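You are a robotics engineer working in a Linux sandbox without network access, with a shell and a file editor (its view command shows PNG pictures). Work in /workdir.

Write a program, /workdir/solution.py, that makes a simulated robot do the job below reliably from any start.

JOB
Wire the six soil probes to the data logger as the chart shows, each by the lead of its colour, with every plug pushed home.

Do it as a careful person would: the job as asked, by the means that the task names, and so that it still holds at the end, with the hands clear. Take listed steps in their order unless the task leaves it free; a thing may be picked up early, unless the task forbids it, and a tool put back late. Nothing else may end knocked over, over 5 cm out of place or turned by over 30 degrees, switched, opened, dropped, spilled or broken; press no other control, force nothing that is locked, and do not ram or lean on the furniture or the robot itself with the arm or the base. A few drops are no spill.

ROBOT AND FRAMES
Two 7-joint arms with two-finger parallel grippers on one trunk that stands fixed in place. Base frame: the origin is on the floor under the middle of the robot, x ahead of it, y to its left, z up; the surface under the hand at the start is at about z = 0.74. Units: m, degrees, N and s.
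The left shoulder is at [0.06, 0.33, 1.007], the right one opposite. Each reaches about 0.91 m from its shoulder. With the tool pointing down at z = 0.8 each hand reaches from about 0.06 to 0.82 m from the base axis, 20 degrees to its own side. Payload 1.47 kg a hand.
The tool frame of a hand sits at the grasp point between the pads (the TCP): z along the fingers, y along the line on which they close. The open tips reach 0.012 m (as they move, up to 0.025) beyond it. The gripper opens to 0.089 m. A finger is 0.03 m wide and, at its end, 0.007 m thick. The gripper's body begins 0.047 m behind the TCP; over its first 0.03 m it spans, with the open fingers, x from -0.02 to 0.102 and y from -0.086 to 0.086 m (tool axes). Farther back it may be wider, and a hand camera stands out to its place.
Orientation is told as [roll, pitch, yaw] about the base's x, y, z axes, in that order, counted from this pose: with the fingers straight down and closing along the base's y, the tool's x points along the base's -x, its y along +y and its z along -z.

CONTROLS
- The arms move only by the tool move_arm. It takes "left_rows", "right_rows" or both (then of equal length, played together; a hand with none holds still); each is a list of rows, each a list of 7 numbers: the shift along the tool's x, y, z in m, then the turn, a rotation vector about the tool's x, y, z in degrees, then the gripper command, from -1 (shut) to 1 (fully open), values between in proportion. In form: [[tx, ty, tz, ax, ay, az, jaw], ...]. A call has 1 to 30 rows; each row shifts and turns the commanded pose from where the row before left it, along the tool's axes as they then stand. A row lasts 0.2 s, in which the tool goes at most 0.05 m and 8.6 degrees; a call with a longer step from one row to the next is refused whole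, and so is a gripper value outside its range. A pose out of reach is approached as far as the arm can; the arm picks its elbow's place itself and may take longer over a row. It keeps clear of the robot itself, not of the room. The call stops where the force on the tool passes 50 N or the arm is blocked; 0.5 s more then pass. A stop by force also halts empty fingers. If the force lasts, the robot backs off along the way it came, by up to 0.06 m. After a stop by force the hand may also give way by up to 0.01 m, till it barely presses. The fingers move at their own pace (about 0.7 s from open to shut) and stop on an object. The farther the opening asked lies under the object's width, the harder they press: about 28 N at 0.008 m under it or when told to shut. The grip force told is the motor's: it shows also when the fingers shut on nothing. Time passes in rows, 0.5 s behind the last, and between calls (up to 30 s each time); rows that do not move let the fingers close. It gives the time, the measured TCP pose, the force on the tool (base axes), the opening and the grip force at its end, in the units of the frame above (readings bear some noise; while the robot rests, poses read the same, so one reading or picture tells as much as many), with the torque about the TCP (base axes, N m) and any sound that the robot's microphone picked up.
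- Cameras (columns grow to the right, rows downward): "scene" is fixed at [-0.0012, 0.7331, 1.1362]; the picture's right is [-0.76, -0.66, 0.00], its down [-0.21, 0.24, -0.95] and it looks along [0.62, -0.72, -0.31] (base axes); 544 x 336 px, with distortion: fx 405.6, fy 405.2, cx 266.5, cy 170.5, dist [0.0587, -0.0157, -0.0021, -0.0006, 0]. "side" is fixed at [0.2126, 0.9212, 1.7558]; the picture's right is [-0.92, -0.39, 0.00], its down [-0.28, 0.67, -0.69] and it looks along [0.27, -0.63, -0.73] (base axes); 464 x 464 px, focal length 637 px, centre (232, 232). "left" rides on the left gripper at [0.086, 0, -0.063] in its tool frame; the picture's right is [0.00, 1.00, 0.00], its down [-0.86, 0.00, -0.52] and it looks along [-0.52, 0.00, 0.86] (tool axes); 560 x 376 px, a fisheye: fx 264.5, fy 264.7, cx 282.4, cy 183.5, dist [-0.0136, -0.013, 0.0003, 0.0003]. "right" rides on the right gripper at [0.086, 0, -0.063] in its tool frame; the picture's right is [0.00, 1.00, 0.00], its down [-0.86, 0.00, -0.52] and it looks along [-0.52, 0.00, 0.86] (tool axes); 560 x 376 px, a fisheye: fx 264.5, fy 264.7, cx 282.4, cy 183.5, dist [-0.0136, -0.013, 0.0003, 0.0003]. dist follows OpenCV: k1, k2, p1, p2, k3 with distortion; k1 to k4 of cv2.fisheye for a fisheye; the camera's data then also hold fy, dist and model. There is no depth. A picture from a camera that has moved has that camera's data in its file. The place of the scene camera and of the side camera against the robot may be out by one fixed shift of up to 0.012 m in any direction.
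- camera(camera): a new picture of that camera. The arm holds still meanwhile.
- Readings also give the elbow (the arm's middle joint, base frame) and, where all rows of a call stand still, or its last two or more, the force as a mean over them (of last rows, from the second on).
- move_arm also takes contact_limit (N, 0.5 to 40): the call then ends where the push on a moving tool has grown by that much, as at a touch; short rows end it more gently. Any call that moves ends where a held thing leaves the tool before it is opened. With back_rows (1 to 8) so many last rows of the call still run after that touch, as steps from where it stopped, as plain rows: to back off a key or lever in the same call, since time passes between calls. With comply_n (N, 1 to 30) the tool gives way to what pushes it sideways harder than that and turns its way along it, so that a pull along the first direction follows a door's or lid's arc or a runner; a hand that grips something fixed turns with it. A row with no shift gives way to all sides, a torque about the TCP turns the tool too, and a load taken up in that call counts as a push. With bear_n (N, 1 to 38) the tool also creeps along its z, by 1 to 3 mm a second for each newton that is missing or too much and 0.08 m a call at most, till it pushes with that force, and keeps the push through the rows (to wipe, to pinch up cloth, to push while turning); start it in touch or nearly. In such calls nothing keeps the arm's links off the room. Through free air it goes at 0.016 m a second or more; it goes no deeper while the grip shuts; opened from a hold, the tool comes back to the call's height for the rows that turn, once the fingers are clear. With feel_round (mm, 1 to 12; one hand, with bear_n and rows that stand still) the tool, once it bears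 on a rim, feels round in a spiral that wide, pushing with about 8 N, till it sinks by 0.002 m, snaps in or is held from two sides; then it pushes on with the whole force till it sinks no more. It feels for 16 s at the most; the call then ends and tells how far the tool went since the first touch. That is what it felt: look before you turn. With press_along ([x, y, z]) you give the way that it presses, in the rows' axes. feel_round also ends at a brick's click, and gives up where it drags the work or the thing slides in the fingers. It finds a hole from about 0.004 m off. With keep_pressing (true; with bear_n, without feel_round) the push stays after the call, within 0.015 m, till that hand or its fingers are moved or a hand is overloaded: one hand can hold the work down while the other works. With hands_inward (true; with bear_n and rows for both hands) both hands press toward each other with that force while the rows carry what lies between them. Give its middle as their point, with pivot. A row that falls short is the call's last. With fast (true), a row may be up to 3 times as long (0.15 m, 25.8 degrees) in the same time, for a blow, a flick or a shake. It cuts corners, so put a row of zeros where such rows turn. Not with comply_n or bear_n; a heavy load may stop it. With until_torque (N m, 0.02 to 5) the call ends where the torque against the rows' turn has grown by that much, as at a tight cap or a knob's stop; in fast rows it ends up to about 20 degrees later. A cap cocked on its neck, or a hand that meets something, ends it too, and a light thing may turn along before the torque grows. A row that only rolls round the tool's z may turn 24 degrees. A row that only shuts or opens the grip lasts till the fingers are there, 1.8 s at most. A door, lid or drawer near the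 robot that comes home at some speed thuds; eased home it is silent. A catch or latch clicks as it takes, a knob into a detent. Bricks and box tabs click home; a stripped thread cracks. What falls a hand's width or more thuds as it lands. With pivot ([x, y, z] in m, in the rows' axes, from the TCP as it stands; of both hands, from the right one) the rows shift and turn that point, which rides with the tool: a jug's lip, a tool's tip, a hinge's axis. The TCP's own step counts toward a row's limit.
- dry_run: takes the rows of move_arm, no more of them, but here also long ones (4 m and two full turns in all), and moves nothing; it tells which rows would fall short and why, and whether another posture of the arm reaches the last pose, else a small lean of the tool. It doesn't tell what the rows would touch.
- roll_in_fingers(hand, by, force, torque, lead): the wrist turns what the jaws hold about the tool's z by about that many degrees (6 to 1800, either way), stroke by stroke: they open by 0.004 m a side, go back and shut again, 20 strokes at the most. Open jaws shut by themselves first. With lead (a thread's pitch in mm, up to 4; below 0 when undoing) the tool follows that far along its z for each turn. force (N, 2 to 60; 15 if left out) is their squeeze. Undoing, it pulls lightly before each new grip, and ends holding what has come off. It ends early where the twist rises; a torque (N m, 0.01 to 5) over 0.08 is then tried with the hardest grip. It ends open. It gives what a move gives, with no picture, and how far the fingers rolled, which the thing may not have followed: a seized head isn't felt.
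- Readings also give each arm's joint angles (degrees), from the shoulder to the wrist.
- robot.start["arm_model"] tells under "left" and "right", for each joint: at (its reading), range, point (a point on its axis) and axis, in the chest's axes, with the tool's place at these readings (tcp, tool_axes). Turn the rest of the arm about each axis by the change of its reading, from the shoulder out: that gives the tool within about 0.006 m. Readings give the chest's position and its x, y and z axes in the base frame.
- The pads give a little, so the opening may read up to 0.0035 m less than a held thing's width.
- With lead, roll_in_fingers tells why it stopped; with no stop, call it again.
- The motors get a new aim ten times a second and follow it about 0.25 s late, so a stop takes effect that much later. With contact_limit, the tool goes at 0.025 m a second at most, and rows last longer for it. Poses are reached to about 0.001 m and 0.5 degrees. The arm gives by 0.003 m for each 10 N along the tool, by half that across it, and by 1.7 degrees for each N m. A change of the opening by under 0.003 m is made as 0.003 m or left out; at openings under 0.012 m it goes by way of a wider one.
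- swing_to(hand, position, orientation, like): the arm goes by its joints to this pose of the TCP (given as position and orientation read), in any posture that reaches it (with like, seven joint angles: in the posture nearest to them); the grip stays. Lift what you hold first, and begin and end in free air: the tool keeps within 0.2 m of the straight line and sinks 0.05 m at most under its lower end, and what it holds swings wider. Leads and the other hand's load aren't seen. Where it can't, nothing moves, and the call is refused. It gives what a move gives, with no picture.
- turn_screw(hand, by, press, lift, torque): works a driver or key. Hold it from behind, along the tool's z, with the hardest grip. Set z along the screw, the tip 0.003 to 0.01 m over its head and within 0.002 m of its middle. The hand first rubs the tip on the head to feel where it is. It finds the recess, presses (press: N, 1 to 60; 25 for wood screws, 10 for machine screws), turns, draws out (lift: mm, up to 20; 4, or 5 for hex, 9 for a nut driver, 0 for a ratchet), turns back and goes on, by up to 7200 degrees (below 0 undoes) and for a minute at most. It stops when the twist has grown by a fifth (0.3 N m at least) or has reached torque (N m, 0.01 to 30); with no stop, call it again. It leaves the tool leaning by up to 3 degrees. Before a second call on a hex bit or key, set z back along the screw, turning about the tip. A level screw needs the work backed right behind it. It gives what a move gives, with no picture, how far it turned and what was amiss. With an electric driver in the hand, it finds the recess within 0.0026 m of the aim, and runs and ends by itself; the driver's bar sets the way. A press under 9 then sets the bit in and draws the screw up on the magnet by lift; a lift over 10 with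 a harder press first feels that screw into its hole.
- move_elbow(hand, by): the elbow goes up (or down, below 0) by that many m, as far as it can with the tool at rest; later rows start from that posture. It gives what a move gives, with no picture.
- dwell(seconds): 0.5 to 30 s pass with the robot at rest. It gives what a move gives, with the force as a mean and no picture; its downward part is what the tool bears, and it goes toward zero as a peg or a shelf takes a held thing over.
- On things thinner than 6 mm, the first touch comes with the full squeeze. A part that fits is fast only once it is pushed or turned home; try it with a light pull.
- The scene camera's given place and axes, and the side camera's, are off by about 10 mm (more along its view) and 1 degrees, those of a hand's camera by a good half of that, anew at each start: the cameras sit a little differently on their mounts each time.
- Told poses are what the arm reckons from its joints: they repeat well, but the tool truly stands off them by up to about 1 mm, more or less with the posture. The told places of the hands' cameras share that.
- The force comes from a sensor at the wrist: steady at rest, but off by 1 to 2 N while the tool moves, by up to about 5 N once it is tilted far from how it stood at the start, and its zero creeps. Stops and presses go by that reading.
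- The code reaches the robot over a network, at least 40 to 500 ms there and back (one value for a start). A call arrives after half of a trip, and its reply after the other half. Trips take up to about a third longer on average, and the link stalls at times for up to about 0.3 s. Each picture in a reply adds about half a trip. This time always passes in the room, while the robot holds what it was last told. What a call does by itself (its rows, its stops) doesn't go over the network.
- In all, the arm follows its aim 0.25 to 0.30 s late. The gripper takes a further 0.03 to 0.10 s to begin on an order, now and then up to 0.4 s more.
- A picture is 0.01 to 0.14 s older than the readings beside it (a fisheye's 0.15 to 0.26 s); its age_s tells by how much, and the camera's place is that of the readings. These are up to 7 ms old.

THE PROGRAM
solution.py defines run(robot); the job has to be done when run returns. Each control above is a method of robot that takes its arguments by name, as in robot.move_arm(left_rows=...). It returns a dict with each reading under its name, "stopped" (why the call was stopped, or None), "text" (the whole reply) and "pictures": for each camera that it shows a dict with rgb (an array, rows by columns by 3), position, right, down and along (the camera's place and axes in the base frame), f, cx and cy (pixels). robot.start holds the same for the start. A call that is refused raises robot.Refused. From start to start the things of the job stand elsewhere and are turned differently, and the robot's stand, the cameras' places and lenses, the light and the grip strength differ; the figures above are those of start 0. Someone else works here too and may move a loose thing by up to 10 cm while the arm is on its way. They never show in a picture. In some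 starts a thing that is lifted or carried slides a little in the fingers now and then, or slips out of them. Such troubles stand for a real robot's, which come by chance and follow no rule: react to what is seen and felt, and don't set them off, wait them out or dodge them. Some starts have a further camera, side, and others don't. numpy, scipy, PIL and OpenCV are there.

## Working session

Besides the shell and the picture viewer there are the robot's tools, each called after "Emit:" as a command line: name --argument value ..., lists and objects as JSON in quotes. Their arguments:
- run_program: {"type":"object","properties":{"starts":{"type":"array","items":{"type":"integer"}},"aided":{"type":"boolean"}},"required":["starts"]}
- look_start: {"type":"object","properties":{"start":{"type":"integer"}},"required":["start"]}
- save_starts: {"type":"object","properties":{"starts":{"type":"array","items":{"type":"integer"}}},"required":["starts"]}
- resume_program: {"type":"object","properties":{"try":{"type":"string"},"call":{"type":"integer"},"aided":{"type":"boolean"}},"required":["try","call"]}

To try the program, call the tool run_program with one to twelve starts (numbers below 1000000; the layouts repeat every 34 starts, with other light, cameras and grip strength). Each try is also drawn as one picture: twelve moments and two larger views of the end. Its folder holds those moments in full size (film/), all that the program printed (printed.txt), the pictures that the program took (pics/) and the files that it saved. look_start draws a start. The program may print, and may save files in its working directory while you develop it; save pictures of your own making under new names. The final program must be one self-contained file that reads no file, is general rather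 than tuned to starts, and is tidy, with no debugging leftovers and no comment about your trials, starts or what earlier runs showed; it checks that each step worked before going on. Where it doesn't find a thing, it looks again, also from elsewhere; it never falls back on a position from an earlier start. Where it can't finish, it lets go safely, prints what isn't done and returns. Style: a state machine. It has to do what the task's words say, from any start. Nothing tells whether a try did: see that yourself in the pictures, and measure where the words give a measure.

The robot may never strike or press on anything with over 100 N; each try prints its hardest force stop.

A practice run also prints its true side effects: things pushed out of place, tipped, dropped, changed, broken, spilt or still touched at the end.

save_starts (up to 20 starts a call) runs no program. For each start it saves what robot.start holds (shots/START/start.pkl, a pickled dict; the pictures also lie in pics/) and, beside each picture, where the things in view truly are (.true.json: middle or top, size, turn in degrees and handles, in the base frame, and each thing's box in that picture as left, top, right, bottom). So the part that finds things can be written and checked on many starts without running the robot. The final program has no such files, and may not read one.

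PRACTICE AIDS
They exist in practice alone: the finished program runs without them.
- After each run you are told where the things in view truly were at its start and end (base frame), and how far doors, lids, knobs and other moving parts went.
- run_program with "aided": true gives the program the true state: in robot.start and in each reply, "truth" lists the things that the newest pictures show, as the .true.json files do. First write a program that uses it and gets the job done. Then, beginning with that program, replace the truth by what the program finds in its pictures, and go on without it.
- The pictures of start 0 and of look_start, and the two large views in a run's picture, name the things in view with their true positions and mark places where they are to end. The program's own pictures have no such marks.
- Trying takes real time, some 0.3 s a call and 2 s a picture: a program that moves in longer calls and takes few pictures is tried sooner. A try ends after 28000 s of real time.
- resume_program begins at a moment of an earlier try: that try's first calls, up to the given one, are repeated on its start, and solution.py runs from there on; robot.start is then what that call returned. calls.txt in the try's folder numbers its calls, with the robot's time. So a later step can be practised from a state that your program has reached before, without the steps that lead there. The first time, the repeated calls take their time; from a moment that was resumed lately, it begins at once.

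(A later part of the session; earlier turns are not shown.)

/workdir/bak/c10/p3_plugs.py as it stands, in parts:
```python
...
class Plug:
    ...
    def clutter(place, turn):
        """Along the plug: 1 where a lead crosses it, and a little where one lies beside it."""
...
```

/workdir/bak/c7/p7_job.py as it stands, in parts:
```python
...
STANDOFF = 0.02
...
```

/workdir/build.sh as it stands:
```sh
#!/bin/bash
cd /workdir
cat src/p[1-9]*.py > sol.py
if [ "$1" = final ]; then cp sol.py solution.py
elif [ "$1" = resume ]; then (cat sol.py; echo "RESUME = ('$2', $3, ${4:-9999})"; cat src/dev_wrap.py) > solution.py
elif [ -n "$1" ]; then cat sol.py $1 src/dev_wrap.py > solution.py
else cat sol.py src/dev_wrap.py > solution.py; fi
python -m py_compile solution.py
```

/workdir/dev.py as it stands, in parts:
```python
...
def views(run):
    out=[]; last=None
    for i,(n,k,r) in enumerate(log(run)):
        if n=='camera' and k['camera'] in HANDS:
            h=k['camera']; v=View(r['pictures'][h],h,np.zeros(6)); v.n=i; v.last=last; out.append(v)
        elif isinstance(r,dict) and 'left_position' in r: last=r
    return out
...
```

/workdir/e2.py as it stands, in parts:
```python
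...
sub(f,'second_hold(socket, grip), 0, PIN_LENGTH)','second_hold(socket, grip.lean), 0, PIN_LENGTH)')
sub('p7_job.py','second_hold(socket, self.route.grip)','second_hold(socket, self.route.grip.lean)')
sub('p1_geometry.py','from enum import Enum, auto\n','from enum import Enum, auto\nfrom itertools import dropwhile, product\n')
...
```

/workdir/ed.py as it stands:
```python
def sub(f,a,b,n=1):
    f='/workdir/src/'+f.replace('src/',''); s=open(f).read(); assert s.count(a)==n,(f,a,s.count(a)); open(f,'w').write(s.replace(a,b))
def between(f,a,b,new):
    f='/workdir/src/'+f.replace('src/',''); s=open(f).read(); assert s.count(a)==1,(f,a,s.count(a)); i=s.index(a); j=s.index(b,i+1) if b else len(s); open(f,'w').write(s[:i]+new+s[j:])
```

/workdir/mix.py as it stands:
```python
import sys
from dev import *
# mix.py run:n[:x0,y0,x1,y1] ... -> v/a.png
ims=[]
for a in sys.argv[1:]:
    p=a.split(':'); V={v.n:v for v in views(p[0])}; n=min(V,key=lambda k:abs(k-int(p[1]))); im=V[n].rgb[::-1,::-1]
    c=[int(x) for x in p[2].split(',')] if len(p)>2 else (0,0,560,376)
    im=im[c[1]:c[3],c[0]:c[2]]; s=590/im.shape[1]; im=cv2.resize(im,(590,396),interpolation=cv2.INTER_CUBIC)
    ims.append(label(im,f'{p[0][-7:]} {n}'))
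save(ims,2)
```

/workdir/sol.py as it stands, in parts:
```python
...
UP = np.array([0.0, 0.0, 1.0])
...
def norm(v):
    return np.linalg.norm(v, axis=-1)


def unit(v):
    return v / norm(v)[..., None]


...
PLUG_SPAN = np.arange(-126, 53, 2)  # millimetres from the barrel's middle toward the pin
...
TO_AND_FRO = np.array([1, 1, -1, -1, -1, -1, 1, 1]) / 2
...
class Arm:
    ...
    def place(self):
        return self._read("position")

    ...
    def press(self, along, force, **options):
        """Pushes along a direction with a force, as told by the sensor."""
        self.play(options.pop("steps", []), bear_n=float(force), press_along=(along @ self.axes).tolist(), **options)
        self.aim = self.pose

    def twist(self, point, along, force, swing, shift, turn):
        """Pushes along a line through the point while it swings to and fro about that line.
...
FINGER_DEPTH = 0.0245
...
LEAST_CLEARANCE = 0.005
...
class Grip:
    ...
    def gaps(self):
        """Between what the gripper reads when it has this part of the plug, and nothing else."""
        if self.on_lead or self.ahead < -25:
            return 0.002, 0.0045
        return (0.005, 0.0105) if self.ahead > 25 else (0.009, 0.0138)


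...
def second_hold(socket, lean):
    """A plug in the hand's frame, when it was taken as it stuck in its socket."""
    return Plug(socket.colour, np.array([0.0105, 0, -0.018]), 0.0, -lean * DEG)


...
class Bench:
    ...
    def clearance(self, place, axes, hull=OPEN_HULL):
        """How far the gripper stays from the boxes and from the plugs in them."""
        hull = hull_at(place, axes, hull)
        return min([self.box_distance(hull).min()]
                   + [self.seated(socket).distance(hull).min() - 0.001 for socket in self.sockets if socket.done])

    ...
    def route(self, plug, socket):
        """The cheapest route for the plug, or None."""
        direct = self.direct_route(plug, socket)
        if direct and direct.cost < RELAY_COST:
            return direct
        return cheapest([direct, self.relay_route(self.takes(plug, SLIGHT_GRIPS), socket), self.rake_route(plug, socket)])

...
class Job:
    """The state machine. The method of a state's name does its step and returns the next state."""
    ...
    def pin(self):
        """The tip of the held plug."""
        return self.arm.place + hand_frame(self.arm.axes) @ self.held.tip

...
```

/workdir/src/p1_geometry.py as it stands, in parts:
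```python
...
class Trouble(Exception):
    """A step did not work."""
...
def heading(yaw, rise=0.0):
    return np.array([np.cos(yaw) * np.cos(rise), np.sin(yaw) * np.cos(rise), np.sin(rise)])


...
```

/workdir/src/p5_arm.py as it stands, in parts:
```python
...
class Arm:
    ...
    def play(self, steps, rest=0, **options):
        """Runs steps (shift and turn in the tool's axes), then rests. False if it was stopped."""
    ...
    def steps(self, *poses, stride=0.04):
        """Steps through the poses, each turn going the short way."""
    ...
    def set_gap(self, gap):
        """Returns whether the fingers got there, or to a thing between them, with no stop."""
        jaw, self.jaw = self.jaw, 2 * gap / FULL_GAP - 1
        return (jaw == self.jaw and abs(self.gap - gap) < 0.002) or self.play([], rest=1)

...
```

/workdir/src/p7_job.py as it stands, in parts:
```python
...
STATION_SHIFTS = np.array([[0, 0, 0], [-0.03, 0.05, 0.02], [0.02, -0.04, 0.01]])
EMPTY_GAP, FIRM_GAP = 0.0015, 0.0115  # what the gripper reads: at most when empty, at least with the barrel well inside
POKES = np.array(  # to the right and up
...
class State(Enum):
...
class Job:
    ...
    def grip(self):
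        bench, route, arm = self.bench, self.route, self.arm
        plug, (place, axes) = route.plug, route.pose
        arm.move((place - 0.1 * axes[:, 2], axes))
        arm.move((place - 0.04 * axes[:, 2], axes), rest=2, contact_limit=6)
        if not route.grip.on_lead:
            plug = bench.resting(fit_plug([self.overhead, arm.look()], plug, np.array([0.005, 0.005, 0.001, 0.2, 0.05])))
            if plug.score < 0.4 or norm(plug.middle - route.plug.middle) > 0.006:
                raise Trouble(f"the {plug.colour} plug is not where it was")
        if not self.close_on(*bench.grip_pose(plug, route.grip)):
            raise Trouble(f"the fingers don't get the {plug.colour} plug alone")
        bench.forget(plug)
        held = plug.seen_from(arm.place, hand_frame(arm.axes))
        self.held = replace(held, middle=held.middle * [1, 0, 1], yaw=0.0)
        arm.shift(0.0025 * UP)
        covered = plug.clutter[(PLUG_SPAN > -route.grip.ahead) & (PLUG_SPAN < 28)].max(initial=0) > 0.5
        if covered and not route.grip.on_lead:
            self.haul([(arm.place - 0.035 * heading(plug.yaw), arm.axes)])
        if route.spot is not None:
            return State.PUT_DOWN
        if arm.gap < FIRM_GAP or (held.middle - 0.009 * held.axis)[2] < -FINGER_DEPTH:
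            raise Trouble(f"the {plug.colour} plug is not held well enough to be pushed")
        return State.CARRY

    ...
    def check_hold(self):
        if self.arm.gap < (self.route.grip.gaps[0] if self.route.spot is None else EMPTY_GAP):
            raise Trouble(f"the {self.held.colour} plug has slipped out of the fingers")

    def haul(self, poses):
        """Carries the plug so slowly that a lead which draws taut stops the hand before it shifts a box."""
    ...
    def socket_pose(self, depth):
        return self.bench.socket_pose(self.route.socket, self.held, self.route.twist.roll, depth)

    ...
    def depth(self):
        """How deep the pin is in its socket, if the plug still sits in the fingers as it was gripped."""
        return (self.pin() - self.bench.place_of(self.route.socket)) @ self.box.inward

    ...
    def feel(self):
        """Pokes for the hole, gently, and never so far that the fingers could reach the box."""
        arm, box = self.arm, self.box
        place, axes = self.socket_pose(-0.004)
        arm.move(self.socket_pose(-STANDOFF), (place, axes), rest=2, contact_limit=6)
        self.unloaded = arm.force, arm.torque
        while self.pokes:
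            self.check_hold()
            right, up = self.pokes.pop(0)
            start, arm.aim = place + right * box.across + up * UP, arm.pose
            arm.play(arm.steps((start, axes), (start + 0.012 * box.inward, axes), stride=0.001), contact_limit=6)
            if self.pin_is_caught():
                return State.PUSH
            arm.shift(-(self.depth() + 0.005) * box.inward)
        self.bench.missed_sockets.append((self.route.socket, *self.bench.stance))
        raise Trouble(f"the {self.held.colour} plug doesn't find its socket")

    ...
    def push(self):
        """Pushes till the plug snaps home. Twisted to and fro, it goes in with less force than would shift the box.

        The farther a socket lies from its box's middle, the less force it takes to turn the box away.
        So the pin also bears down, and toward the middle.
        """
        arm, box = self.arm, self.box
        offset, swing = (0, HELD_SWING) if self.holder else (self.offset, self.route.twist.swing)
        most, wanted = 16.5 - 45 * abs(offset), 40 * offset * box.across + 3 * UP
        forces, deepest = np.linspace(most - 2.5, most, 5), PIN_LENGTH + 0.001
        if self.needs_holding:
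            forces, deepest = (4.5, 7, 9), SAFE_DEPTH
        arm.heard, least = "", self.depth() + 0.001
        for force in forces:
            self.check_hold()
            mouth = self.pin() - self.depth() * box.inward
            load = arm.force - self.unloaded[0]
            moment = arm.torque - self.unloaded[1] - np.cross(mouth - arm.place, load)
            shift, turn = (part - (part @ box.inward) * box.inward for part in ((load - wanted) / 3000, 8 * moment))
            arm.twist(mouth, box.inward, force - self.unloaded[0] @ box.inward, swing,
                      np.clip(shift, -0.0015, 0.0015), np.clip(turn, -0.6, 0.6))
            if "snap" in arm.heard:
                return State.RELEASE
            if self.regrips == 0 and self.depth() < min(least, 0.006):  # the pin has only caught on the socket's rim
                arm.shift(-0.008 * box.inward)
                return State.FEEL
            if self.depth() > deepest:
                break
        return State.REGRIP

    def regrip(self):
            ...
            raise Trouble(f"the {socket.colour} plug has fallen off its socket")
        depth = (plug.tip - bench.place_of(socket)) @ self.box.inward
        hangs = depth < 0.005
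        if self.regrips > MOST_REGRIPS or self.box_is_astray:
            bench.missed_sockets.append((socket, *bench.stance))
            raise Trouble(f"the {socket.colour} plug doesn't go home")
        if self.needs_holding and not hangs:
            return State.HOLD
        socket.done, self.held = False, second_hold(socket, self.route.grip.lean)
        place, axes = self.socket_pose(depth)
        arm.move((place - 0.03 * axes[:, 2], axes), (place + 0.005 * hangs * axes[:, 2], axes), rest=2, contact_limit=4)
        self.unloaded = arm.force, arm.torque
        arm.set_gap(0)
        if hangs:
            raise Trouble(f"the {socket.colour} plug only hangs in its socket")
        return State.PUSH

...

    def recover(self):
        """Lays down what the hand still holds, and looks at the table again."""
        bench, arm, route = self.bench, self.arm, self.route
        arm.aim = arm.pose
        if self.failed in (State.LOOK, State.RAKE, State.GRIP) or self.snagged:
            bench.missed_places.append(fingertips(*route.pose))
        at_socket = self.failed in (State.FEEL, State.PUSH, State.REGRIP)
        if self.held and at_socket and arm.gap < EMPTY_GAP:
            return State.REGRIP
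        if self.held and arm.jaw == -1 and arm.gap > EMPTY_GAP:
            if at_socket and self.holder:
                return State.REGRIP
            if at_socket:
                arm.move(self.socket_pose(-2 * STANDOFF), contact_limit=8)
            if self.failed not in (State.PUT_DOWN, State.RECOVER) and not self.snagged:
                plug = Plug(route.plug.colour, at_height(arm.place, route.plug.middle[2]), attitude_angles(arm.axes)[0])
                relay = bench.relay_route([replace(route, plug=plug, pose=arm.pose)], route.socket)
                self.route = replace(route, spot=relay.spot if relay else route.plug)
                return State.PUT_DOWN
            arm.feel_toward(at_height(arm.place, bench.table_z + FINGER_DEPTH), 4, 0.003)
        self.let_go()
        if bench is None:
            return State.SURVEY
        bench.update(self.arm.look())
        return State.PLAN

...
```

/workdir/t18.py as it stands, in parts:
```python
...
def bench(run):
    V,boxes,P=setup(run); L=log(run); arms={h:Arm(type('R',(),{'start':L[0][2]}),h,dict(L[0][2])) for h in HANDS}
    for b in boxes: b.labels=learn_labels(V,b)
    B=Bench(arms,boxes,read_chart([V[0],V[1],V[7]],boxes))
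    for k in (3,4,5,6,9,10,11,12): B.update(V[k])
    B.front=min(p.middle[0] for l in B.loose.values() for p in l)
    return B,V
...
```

```bash
cd /workdir && cat > e1.py <<'E'
from ed import *
f='p7_job.py'
sub(f,'EMPTY_GAP, FIRM_GAP = 0.0015, 0.0115 ','EMPTY_GAP, FIRM_GAP = 0.0015, 0.01255 ')
sub(f,'''        covered = plug.clutter[(PLUG_SPAN > -route.grip.ahead) & (PLUG_SPAN < 28)].max(initial=0) > 0.5
        if covered and not route.grip.on_lead:
            self.haul([(arm.place - 0.035 * heading(plug.yaw), arm.axes)])
''','''        back = arm.place - 0.035 * heading(plug.yaw), arm.axes
        covered = plug.clutter[PLUG_SPAN > -route.grip.ahead].max(initial=0) > 0.5  # the pin would lift another lead
        if covered and not route.grip.on_lead and bench.clearance(*back) > LEAST_CLEARANCE:
            self.haul([back])
''')
sub(f,'(held.middle - 0.009 * held.axis)[2] < -FINGER_DEPTH:','(held.middle - 0.009 * held.axis)[2] < 0.001 - FINGER_DEPTH:')
sub(f,'''(self.route.grip.gaps[0] if self.route.spot is None else EMPTY_GAP):
            raise Trouble(f"the {self.held.colour} plug has slipped out of the fingers")''','''(FIRM_GAP if self.route.spot is None else EMPTY_GAP):
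            raise Trouble(f"the {self.held.colour} plug has slipped in the fingers")''')
sub(f,'''            if self.depth() > deepest:
''','''            if self.depth() > deepest or arm.gap < FIRM_GAP:
''')
sub(f,'''        socket.done, self.held = False, second_hold(socket, self.route.grip.lean)
''','''        self.held = second_hold(socket, self.route.grip.lean)
''')
sub(f,'''        self.unloaded = arm.force, arm.torque
        arm.set_gap(0)
        if hangs:
            raise Trouble(f"the {socket.colour} plug only hangs in its socket")
''','''        self.unloaded, socket.done = (arm.force, arm.torque), False
        arm.set_gap(0)
        if hangs:
            raise Trouble(f"the {socket.colour} plug only hangs in its socket")
        if self.regrips % 3 == 0 and moved < 0.002 and not self.holder:
            raise Trouble(f"something keeps the {socket.colour} plug from going home")
''')
between(f,'        at_socket = self.failed in','            if self.failed not in (State.PUT_DOWN','''        if self.held and arm.jaw == -1 and self.failed in (State.FEEL, State.PUSH, State.REGRIP) and not self.pull_out():
            return State.REGRIP
        if self.held and arm.jaw == -1 and arm.gap > EMPTY_GAP:
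''')
sub(f,'''    def recover(self):
''','''    def pull_out(self):
        """Draws the plug out of its socket. Returns whether it came along."""
        arm = self.arm
        return (not self.holder and arm.gap > EMPTY_GAP
                and arm.play(arm.steps(self.socket_pose(-2 * STANDOFF)), contact_limit=8) and arm.gap > EMPTY_GAP)

    def recover(self):
''')
E
python e1.py && ./build.sh && python t_names.py; grep -n "REGRIP" runs/076_start45/out.txt | head -5; awk '/^  #/{n=$1} / == REGRIP/{print n}' runs/076_start45/out.txt | head -8 | tr '\n' ' '
```

```text
undefined set()
unknown attrs {'Refused', 'camera', 'move_arm', 'swing_to'}
unused set()
long []
1154: == REGRIP  (cpu 224)
1219: == REGRIP  (cpu 226)
1239: == REGRIP  (cpu 226)
1259: == REGRIP  (cpu 226)
1279: == REGRIP  (cpu 226)
#881 #925 #936 #947 #958 #969 #980 #991 
```

```bash
cd /workdir && ./build.sh resume 076_start45 947 16
```

```text
(no output)
```

Emit:
resume_program --try "076_start45" --call 947

```text
start 45: the program ran to its end; ended at 2745 s after 66 calls; force stops 0; side effects: none; picture: runs/077_start45/film.png
truly, at the start (base frame, m): probe lead middle [0.478, 0.278, 0.742]; probe plug middle [0.381, 0.15, 0.746], turned 84.0 degrees; probe plug middle [0.414, 0.131, 0.746], turned 97.0 degrees; probe lead middle [0.43, 0.214, 0.745]; probe plug middle [0.405, 0.058, 0.746], turned 173.0 degrees; probe plug middle [0.443, 0.056, 0.746], turned 14.0 degrees; probe lead middle [0.587, 0.29, 0.742]; probe plug middle [0.558, 0.134, 0.746], turned 160.0 degrees; probe plug middle [0.596, 0.13, 0.746], turned 6.0 degrees; probe lead middle [0.376, -0.26, 0.746]; probe plug middle [0.363, -0.105, 0.746], turned -14.0 degrees; probe plug middle [0.416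, -0.098, 0.747], turned -10.0 degrees; probe lead middle [0.411, -0.23, 0.743]; probe plug middle [0.452, -0.072, 0.746], turned -21.0 degrees; probe plug middle [0.486, -0.091, 0.746], turned -15.0 degrees; probe lead middle [0.563, -0.247, 0.742]
truly, at the end (base frame, m): probe lead middle [0.477, 0.238, 0.761]; probe plug middle [0.623, 0.117, 0.785], turned -119.0 degrees; probe plug middle [0.613, 0.378, 0.785], turned 103.0 degrees; probe lead middle [0.506, 0.334, 0.75]; probe plug middle [0.625, 0.309, 0.785], turned -145.0 degrees; probe plug middle [0.469, 0.167, 0.747], turned 173.0 degrees; probe lead middle [0.51, 0.148, 0.757]; probe plug middle [0.637, 0.24, 0.785], turned 101.0 degrees; probe plug middle [0.622, 0.027, 0.784], turned 97.0 degrees; probe lead middle [0.523, -0.04, 0.763]; probe plug middle [0.609, -0.147, 0.785], turned -63.0 degrees; probe plug middle [0.623, 0.072, 0.785], turned -81.0 degrees; probe lead middle [0.476, -0.067, 0.753]; probe plug middle [0.61, 0.078, 0.747], turned -70.0 degrees; probe plug middle [0.609, -0.217, 0.785], turned -89.0 degrees; probe lead middle [0.49, -0.157, 0.777]
REGRIP: something keeps the purple plug from going home
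 0 not done 1014 calls 122 s
```

```bash
cd /workdir; grep -v "^  #" runs/077_start45/out.txt | cut -c1-150; grep "camera" runs/077_start45/out.txt | tr '\n' ' '
```

```text
 == REGRIP  (cpu 1)
  moved 0.0006411993579210525
  seen 1 4 -3.9 0.99
REGRIP: something keeps the purple plug from going home
 == RECOVER  (cpu 1)
 == PUT_DOWN  (cpu 2)
 == LOOK purple [ 0.4665 -0.0103  0.746 ] yaw 0 sc 1.00 c 0.01 > 1.4 left sw 10 grip (3, 0, 9, 0) roll 0/12 (cpu 2)
 == PLAN [0.6379 0.3117 0.7841 9.8] [0.6360 0.0501 0.7845 0.3] [0.6215 -0.2169 0.7844 0.0] (cpu 3)
 == LOOK purple [0.4755 0.0137 0.746 ] yaw 30 sc 0.95 c 0.09 > 1.4 left sw 10 grip (3, 0, 9, 0) roll 0/12 (cpu 4)
 == GRIP purple [0.4743 0.0129 0.7459] yaw 32 sc 0.96 c 0.09 > 1.4 left sw 10 grip (3, 0, 9, 0) roll 0/12 (cpu 5)
 == CARRY  (cpu 5)
 == AIM  (cpu 5)
  moved 0.00045801515585481797
 == FEEL  (cpu 5)
  depth 0.0033795128489032813 2.8043273090198064 3.401159568443745 -0.2865546893414276
 == PUSH  (cpu 5)
  push 11.357752297311395 8.679117336110343 [-9.7999 -0.0387  0.6   ]
  push 11.982752297311395 12.374334152202893 [-8.607  1.766 -1.   ]
 == RELEASE  (cpu 5)
  moved 0.000132120780000392
 == PLAN [0.6379 0.3117 0.7841 9.8] [0.6359 0.0499 0.7845 0.3] [0.6215 -0.2169 0.7844 0.0] (cpu 5)
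 == LOOK white [0.612  0.0782 0.746 ] yaw 10 sc 0.95 c 0.26 > 1.5 left sw 10 grip None roll None (cpu 6)
 == RAKE white [0.6072 0.0778 0.7459] yaw 19 sc 0.96 c 0.26 > 1.5 left sw 10 grip None roll None (cpu 7)
 == PLAN [0.6379 0.3117 0.7841 9.8] [0.6359 0.0499 0.7845 0.3] [0.6215 -0.2169 0.7844 0.0] (cpu 7)
  #951 camera left   #970 camera left   #972 camera left   #975 camera left   #993 camera left   #1001 camera left   #1006 camera left 
```

```bash
cd /workdir && python - <<'E'
from dev import *
V=views('077_start45'); print([v.n for v in V])
E
python mix.py 077_start45:23 077_start45:28 077_start45:46 077_start45:54
```

```text
[951, 970, 972, 975, 993, 1001, 1006]
```

View /workdir/v/a.png

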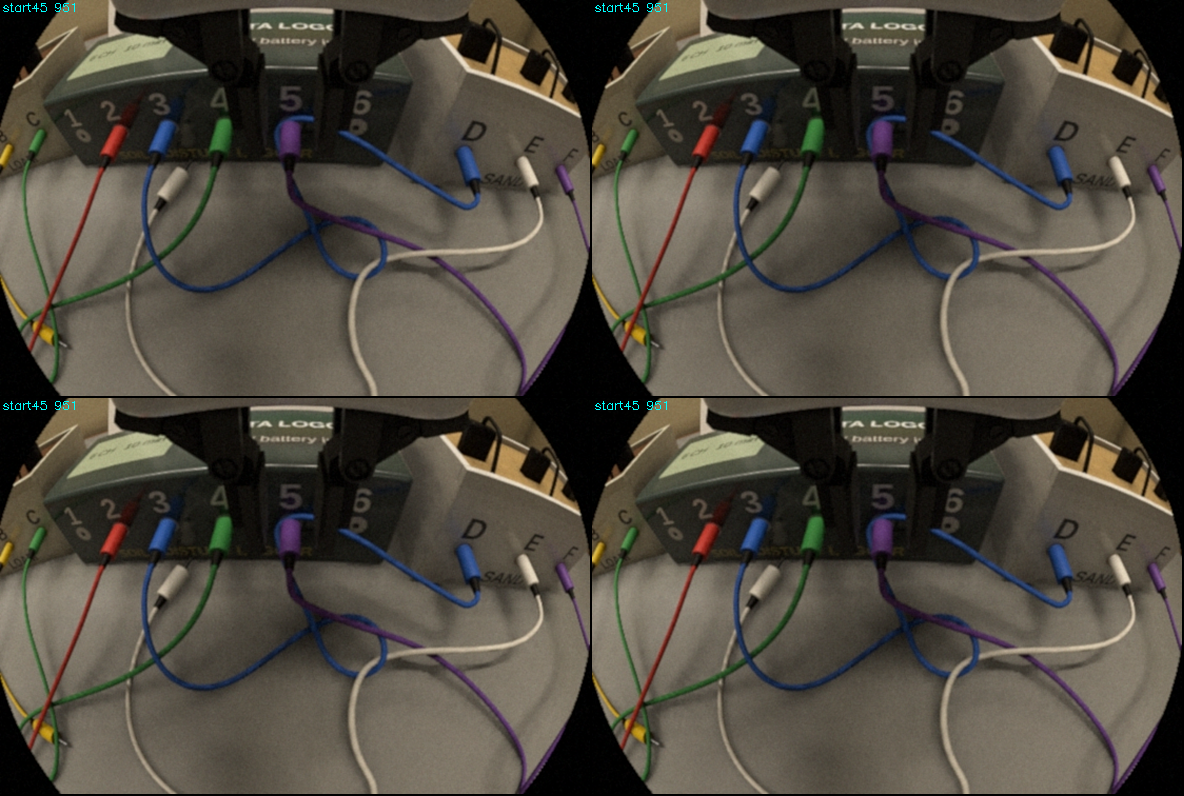

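```bash
cd /workdir && cat > x_low.py <<'E'

def _low_push(self):
    arm, box = self.arm, self.box
    swing, offset = self.route.twist.swing, self.offset
    arm.heard = ""
    F = lambda: (arm.force - self.unloaded[0]) @ np.column_stack([box.inward, box.across, UP])
    z0 = arm.place[2]
    for D, push in ((8, 5), (10, 8), (10, 9.5), (10, 10.5), (10, 11), (10, 11.5)):
        mouth = self.pin() - self.depth() * box.inward
        load = arm.force - self.unloaded[0]
        want = push * box.inward - D * UP
        along = unit(want)
        side = np.clip((load @ box.across - 40 * offset) / 3000, -0.0015, 0.0015) * box.across
        err = (load + want); err -= (err @ along) * along; err -= (err @ box.across) * box.across
        shift = side + np.clip(err / 3000, -0.002, 0.002)
        axes, count = arm.axes, 8
        steps = [[*shift / count @ axes, *(share * swing * box.inward) @ axes] for share in TO_AND_FRO]
        arm.press(along, norm(want) - self.unloaded[0] @ along, steps=steps, pivot=((mouth - arm.place) @ axes).tolist())
        print('  low', D, push, 'depth', round(self.depth() * 1000, 1), 'dz', round(1000 * (arm.place[2] - z0), 1), F(), arm.gap)
        if "snap" in arm.heard:
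            return State.RELEASE
        if self.depth() > 0.017 or arm.gap < FIRM_GAP: break
    return State.REGRIP
Job.push = _low_push
E
(cat sol.py x_low.py; echo "RESUME = ('076_start52', 262, 5)"; cat src/dev_wrap.py) > solution.py; python -m py_compile solution.py
```

```text
(no output)
```

Emit:
resume_program --try "076_start52" --call 262

```text
start 52: the program ran to its end; ended at 620 s after 25 calls; force stops 0; side effects: green lead b is still touched; picture: runs/078_start52/film.png
truly, at the start (base frame, m): probe lead middle [0.336, 0.215, 0.742]; probe plug middle [0.339, 0.054, 0.746], turned 178.0 degrees; probe plug middle [0.377, 0.06, 0.746], turned 18.0 degrees; probe lead middle [0.46, 0.357, 0.742]; probe plug middle [0.422, 0.201, 0.746], turned 154.0 degrees; probe plug middle [0.46, 0.197, 0.746], turned 13.0 degrees; probe lead middle [0.502, 0.259, 0.742]; probe plug middle [0.439, 0.114, 0.746], turned 146.0 degrees; probe plug middle [0.474, 0.099, 0.746], turned -15.0 degrees; probe lead middle [0.375, -0.2, 0.742]; probe plug middle [0.346, -0.042, 0.746], turned 37.0 degrees; probe plug middle [0.384, -0.039, 0.746], turned 148.0 degrees; probe lead middle [0.426, -0.151, 0.742]; probe plug middle [0.414, 0.004, 0.746], turned 164.0 degrees; probe plug middle [0.452, 0.01, 0.746], turned -11.0 degrees; probe lead middle [0.497, -0.24, 0.742]
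truly, at the end (base frame, m): probe lead middle [0.372, 0.298, 0.751]; probe plug middle [0.549, 0.389, 0.785], turned -111.0 degrees; probe plug middle [0.371, 0.099, 0.747], turned 17.0 degrees; probe lead middle [0.439, 0.372, 0.75]; probe plug middle [0.422, 0.206, 0.747], turned 171.0 degrees; probe plug middle [0.578, 0.325, 0.785], turned -68.0 degrees; probe lead middle [0.461, 0.292, 0.748]; probe plug middle [0.442, 0.124, 0.747], turned 167.0 degrees; probe plug middle [0.602, 0.26, 0.784], turned -74.0 degrees; probe lead middle [0.422, -0.204, 0.751]; probe plug middle [0.581, -0.159, 0.785], turned -73.0 degrees; probe plug middle [0.385, -0.038, 0.747], turned -177.0 degrees; probe lead middle [0.452, -0.196, 0.751]; probe plug middle [0.569, -0.228, 0.784], turned -14.0 degrees; probe plug middle [0.45, -0.004, 0.747], turned 173.0 degrees; probe lead middle [0.484, -0.288, 0.75]
REGRIP: something keeps the green plug from going home
 0 not done 288 calls 47 s
```

```bash
cd /workdir && grep -v "^  #" runs/078_start52/out.txt | cut -c1-150
```

```text
 == REGRIP  (cpu 1)
  moved 0.011290696446327821
  seen 0 2 -4.3 0.98
 == PUSH  (cpu 1)
  low 8 5 depth 10.7 dz -0.6 [-7.2842  0.9274  7.    ] 0.013
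  low 10 8 depth 12.0 dz -1.7 [-8.9835  2.7198  9.5   ] 0.013
  low 10 9.5 depth 12.5 dz -3.1 [-10.3817   3.7709  10.    ] 0.013
  low 10 10.5 depth 13.9 dz -4.2 [-9.3597  3.6463  9.2   ] 0.013
  low 10 11 depth 14.9 dz -6.0 [-10.5844   3.4727  10.2   ] 0.0122
 == REGRIP  (cpu 1)
  moved 0.0011717371217831345
  seen 0 2 -2.5 0.94
 == PUSH  (cpu 1)
  low 8 5 depth 11.9 dz -0.9 [-5.6414  2.999   5.6   ] 0.013
  low 10 8 depth 12.6 dz -2.0 [-9.9442  1.9008  9.9   ] 0.013
  low 10 9.5 depth 13.6 dz -3.8 [-11.3972   2.8221  11.    ] 0.013
  low 10 10.5 depth 15.4 dz -5.3 [-10.3752   2.6971  10.5   ] 0.013
  low 10 11 depth 16.9 dz -7.4 [-9.0457  4.2078  8.1   ] 0.0122
 == REGRIP  (cpu 1)
  moved 0.0011790224721734087
  seen 0 2 -1.1 0.97
REGRIP: something keeps the green plug from going home
```

```bash
cd /workdir && sed -i 's/for D, push in .*/for D, push in ((9, 5), (13, 11), (13, 12.5), (13, 13), (13, 13)):/' x_low.py && sed 's/self.regrips % 3 == 0 and moved/self.regrips % 9 == 0 and moved/' sol.py > sol_x.py && (cat sol_x.py x_low.py; echo "RESUME = ('076_start52', 262, 7)"; cat src/dev_wrap.py) > solution.py; python -m py_compile solution.py
```

```text
(no output)
```

Emit:
resume_program --try "076_start52" --call 262

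```text
start 52: the program ran to its end; ended at 631 s after 33 calls; force stops 0; side effects: green lead b is still touched; picture: runs/079_start52/film.png
truly, at the start (base frame, m): probe lead middle [0.336, 0.215, 0.742]; probe plug middle [0.339, 0.054, 0.746], turned 178.0 degrees; probe plug middle [0.377, 0.06, 0.746], turned 18.0 degrees; probe lead middle [0.46, 0.357, 0.742]; probe plug middle [0.422, 0.201, 0.746], turned 154.0 degrees; probe plug middle [0.46, 0.197, 0.746], turned 13.0 degrees; probe lead middle [0.502, 0.259, 0.742]; probe plug middle [0.439, 0.114, 0.746], turned 146.0 degrees; probe plug middle [0.474, 0.099, 0.746], turned -15.0 degrees; probe lead middle [0.375, -0.2, 0.742]; probe plug middle [0.346, -0.042, 0.746], turned 37.0 degrees; probe plug middle [0.384, -0.039, 0.746], turned 148.0 degrees; probe lead middle [0.426, -0.151, 0.742]; probe plug middle [0.414, 0.004, 0.746], turned 164.0 degrees; probe plug middle [0.452, 0.01, 0.746], turned -11.0 degrees; probe lead middle [0.497, -0.24, 0.742]
truly, at the end (base frame, m): probe lead middle [0.374, 0.298, 0.751]; probe plug middle [0.551, 0.389, 0.785], turned -110.0 degrees; probe plug middle [0.371, 0.099, 0.747], turned 16.0 degrees; probe lead middle [0.44, 0.372, 0.75]; probe plug middle [0.423, 0.205, 0.747], turned 139.0 degrees; probe plug middle [0.583, 0.327, 0.785], turned -66.0 degrees; probe lead middle [0.464, 0.292, 0.748]; probe plug middle [0.442, 0.124, 0.747], turned 112.0 degrees; probe plug middle [0.609, 0.261, 0.784], turned -75.0 degrees; probe lead middle [0.422, -0.204, 0.751]; probe plug middle [0.581, -0.159, 0.785], turned -73.0 degrees; probe plug middle [0.385, -0.038, 0.747], turned -177.0 degrees; probe lead middle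 [0.452, -0.196, 0.751]; probe plug middle [0.569, -0.228, 0.784], turned -14.0 degrees; probe plug middle [0.45, -0.004, 0.747], turned 173.0 degrees; probe lead middle [0.484, -0.288, 0.75]
 0 not done 296 calls 46 s
```

```bash
cd /workdir && grep -v "^  #" runs/079_start52/out.txt | cut -c1-150; grep -c snap runs/079_start52/out.txt
```

```text
 == REGRIP  (cpu 1)
  moved 0.011485443376006696
  seen 0 2 -4.2 0.98
 == PUSH  (cpu 1)
  low 9 5 depth 10.6 dz -1.3 [-6.8802  1.5173  8.1   ] 0.013
  low 13 11 depth 13.0 dz -4.2 [-10.3098   3.5759  11.5   ] 0.013
  low 13 12.5 depth 16.0 dz -6.8 [-11.8327   3.6037  13.6   ] 0.013
  low 13 13 depth 18.3 dz -9.9 [-12.0041   4.2897  12.2   ] 0.0122
 == REGRIP  (cpu 1)
  moved 0.006866622939470753
  seen 0 2 -7.8 0.99
 == PUSH  (cpu 1)
  low 9 5 depth 7.0 dz -2.3 [-6.8985  0.9546  7.5   ] 0.013
  low 13 11 depth 9.3 dz -5.2 [-8.9362  2.5601  9.5   ] 0.013
  low 13 12.5 depth 12.2 dz -8.3 [-12.4607   2.8391  12.5   ] 0.013
  low 13 13 depth 15.3 dz -11.7 [-11.7813   3.035   13.    ] 0.0122
 == REGRIP  (cpu 1)
  moved 0.005888776611307525
  seen 0 2 -7.4 0.97
 == PUSH  (cpu 1)
  low 9 5 depth 8.2 dz -1.8 [-6.2036  1.5281  7.6   ] 0.013
  low 13 11 depth 10.1 dz -4.9 [-10.7654   1.5219  12.    ] 0.0122
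 == REGRIP  (cpu 1)
  moved 0.0018286910019946205
  seen 0 2 -7.5 0.96
0
```

```bash
cd /workdir && ./build.sh && mkdir -p bak/c12a && cp src/*.py bak/c12a/
```

```text
(no output)
```

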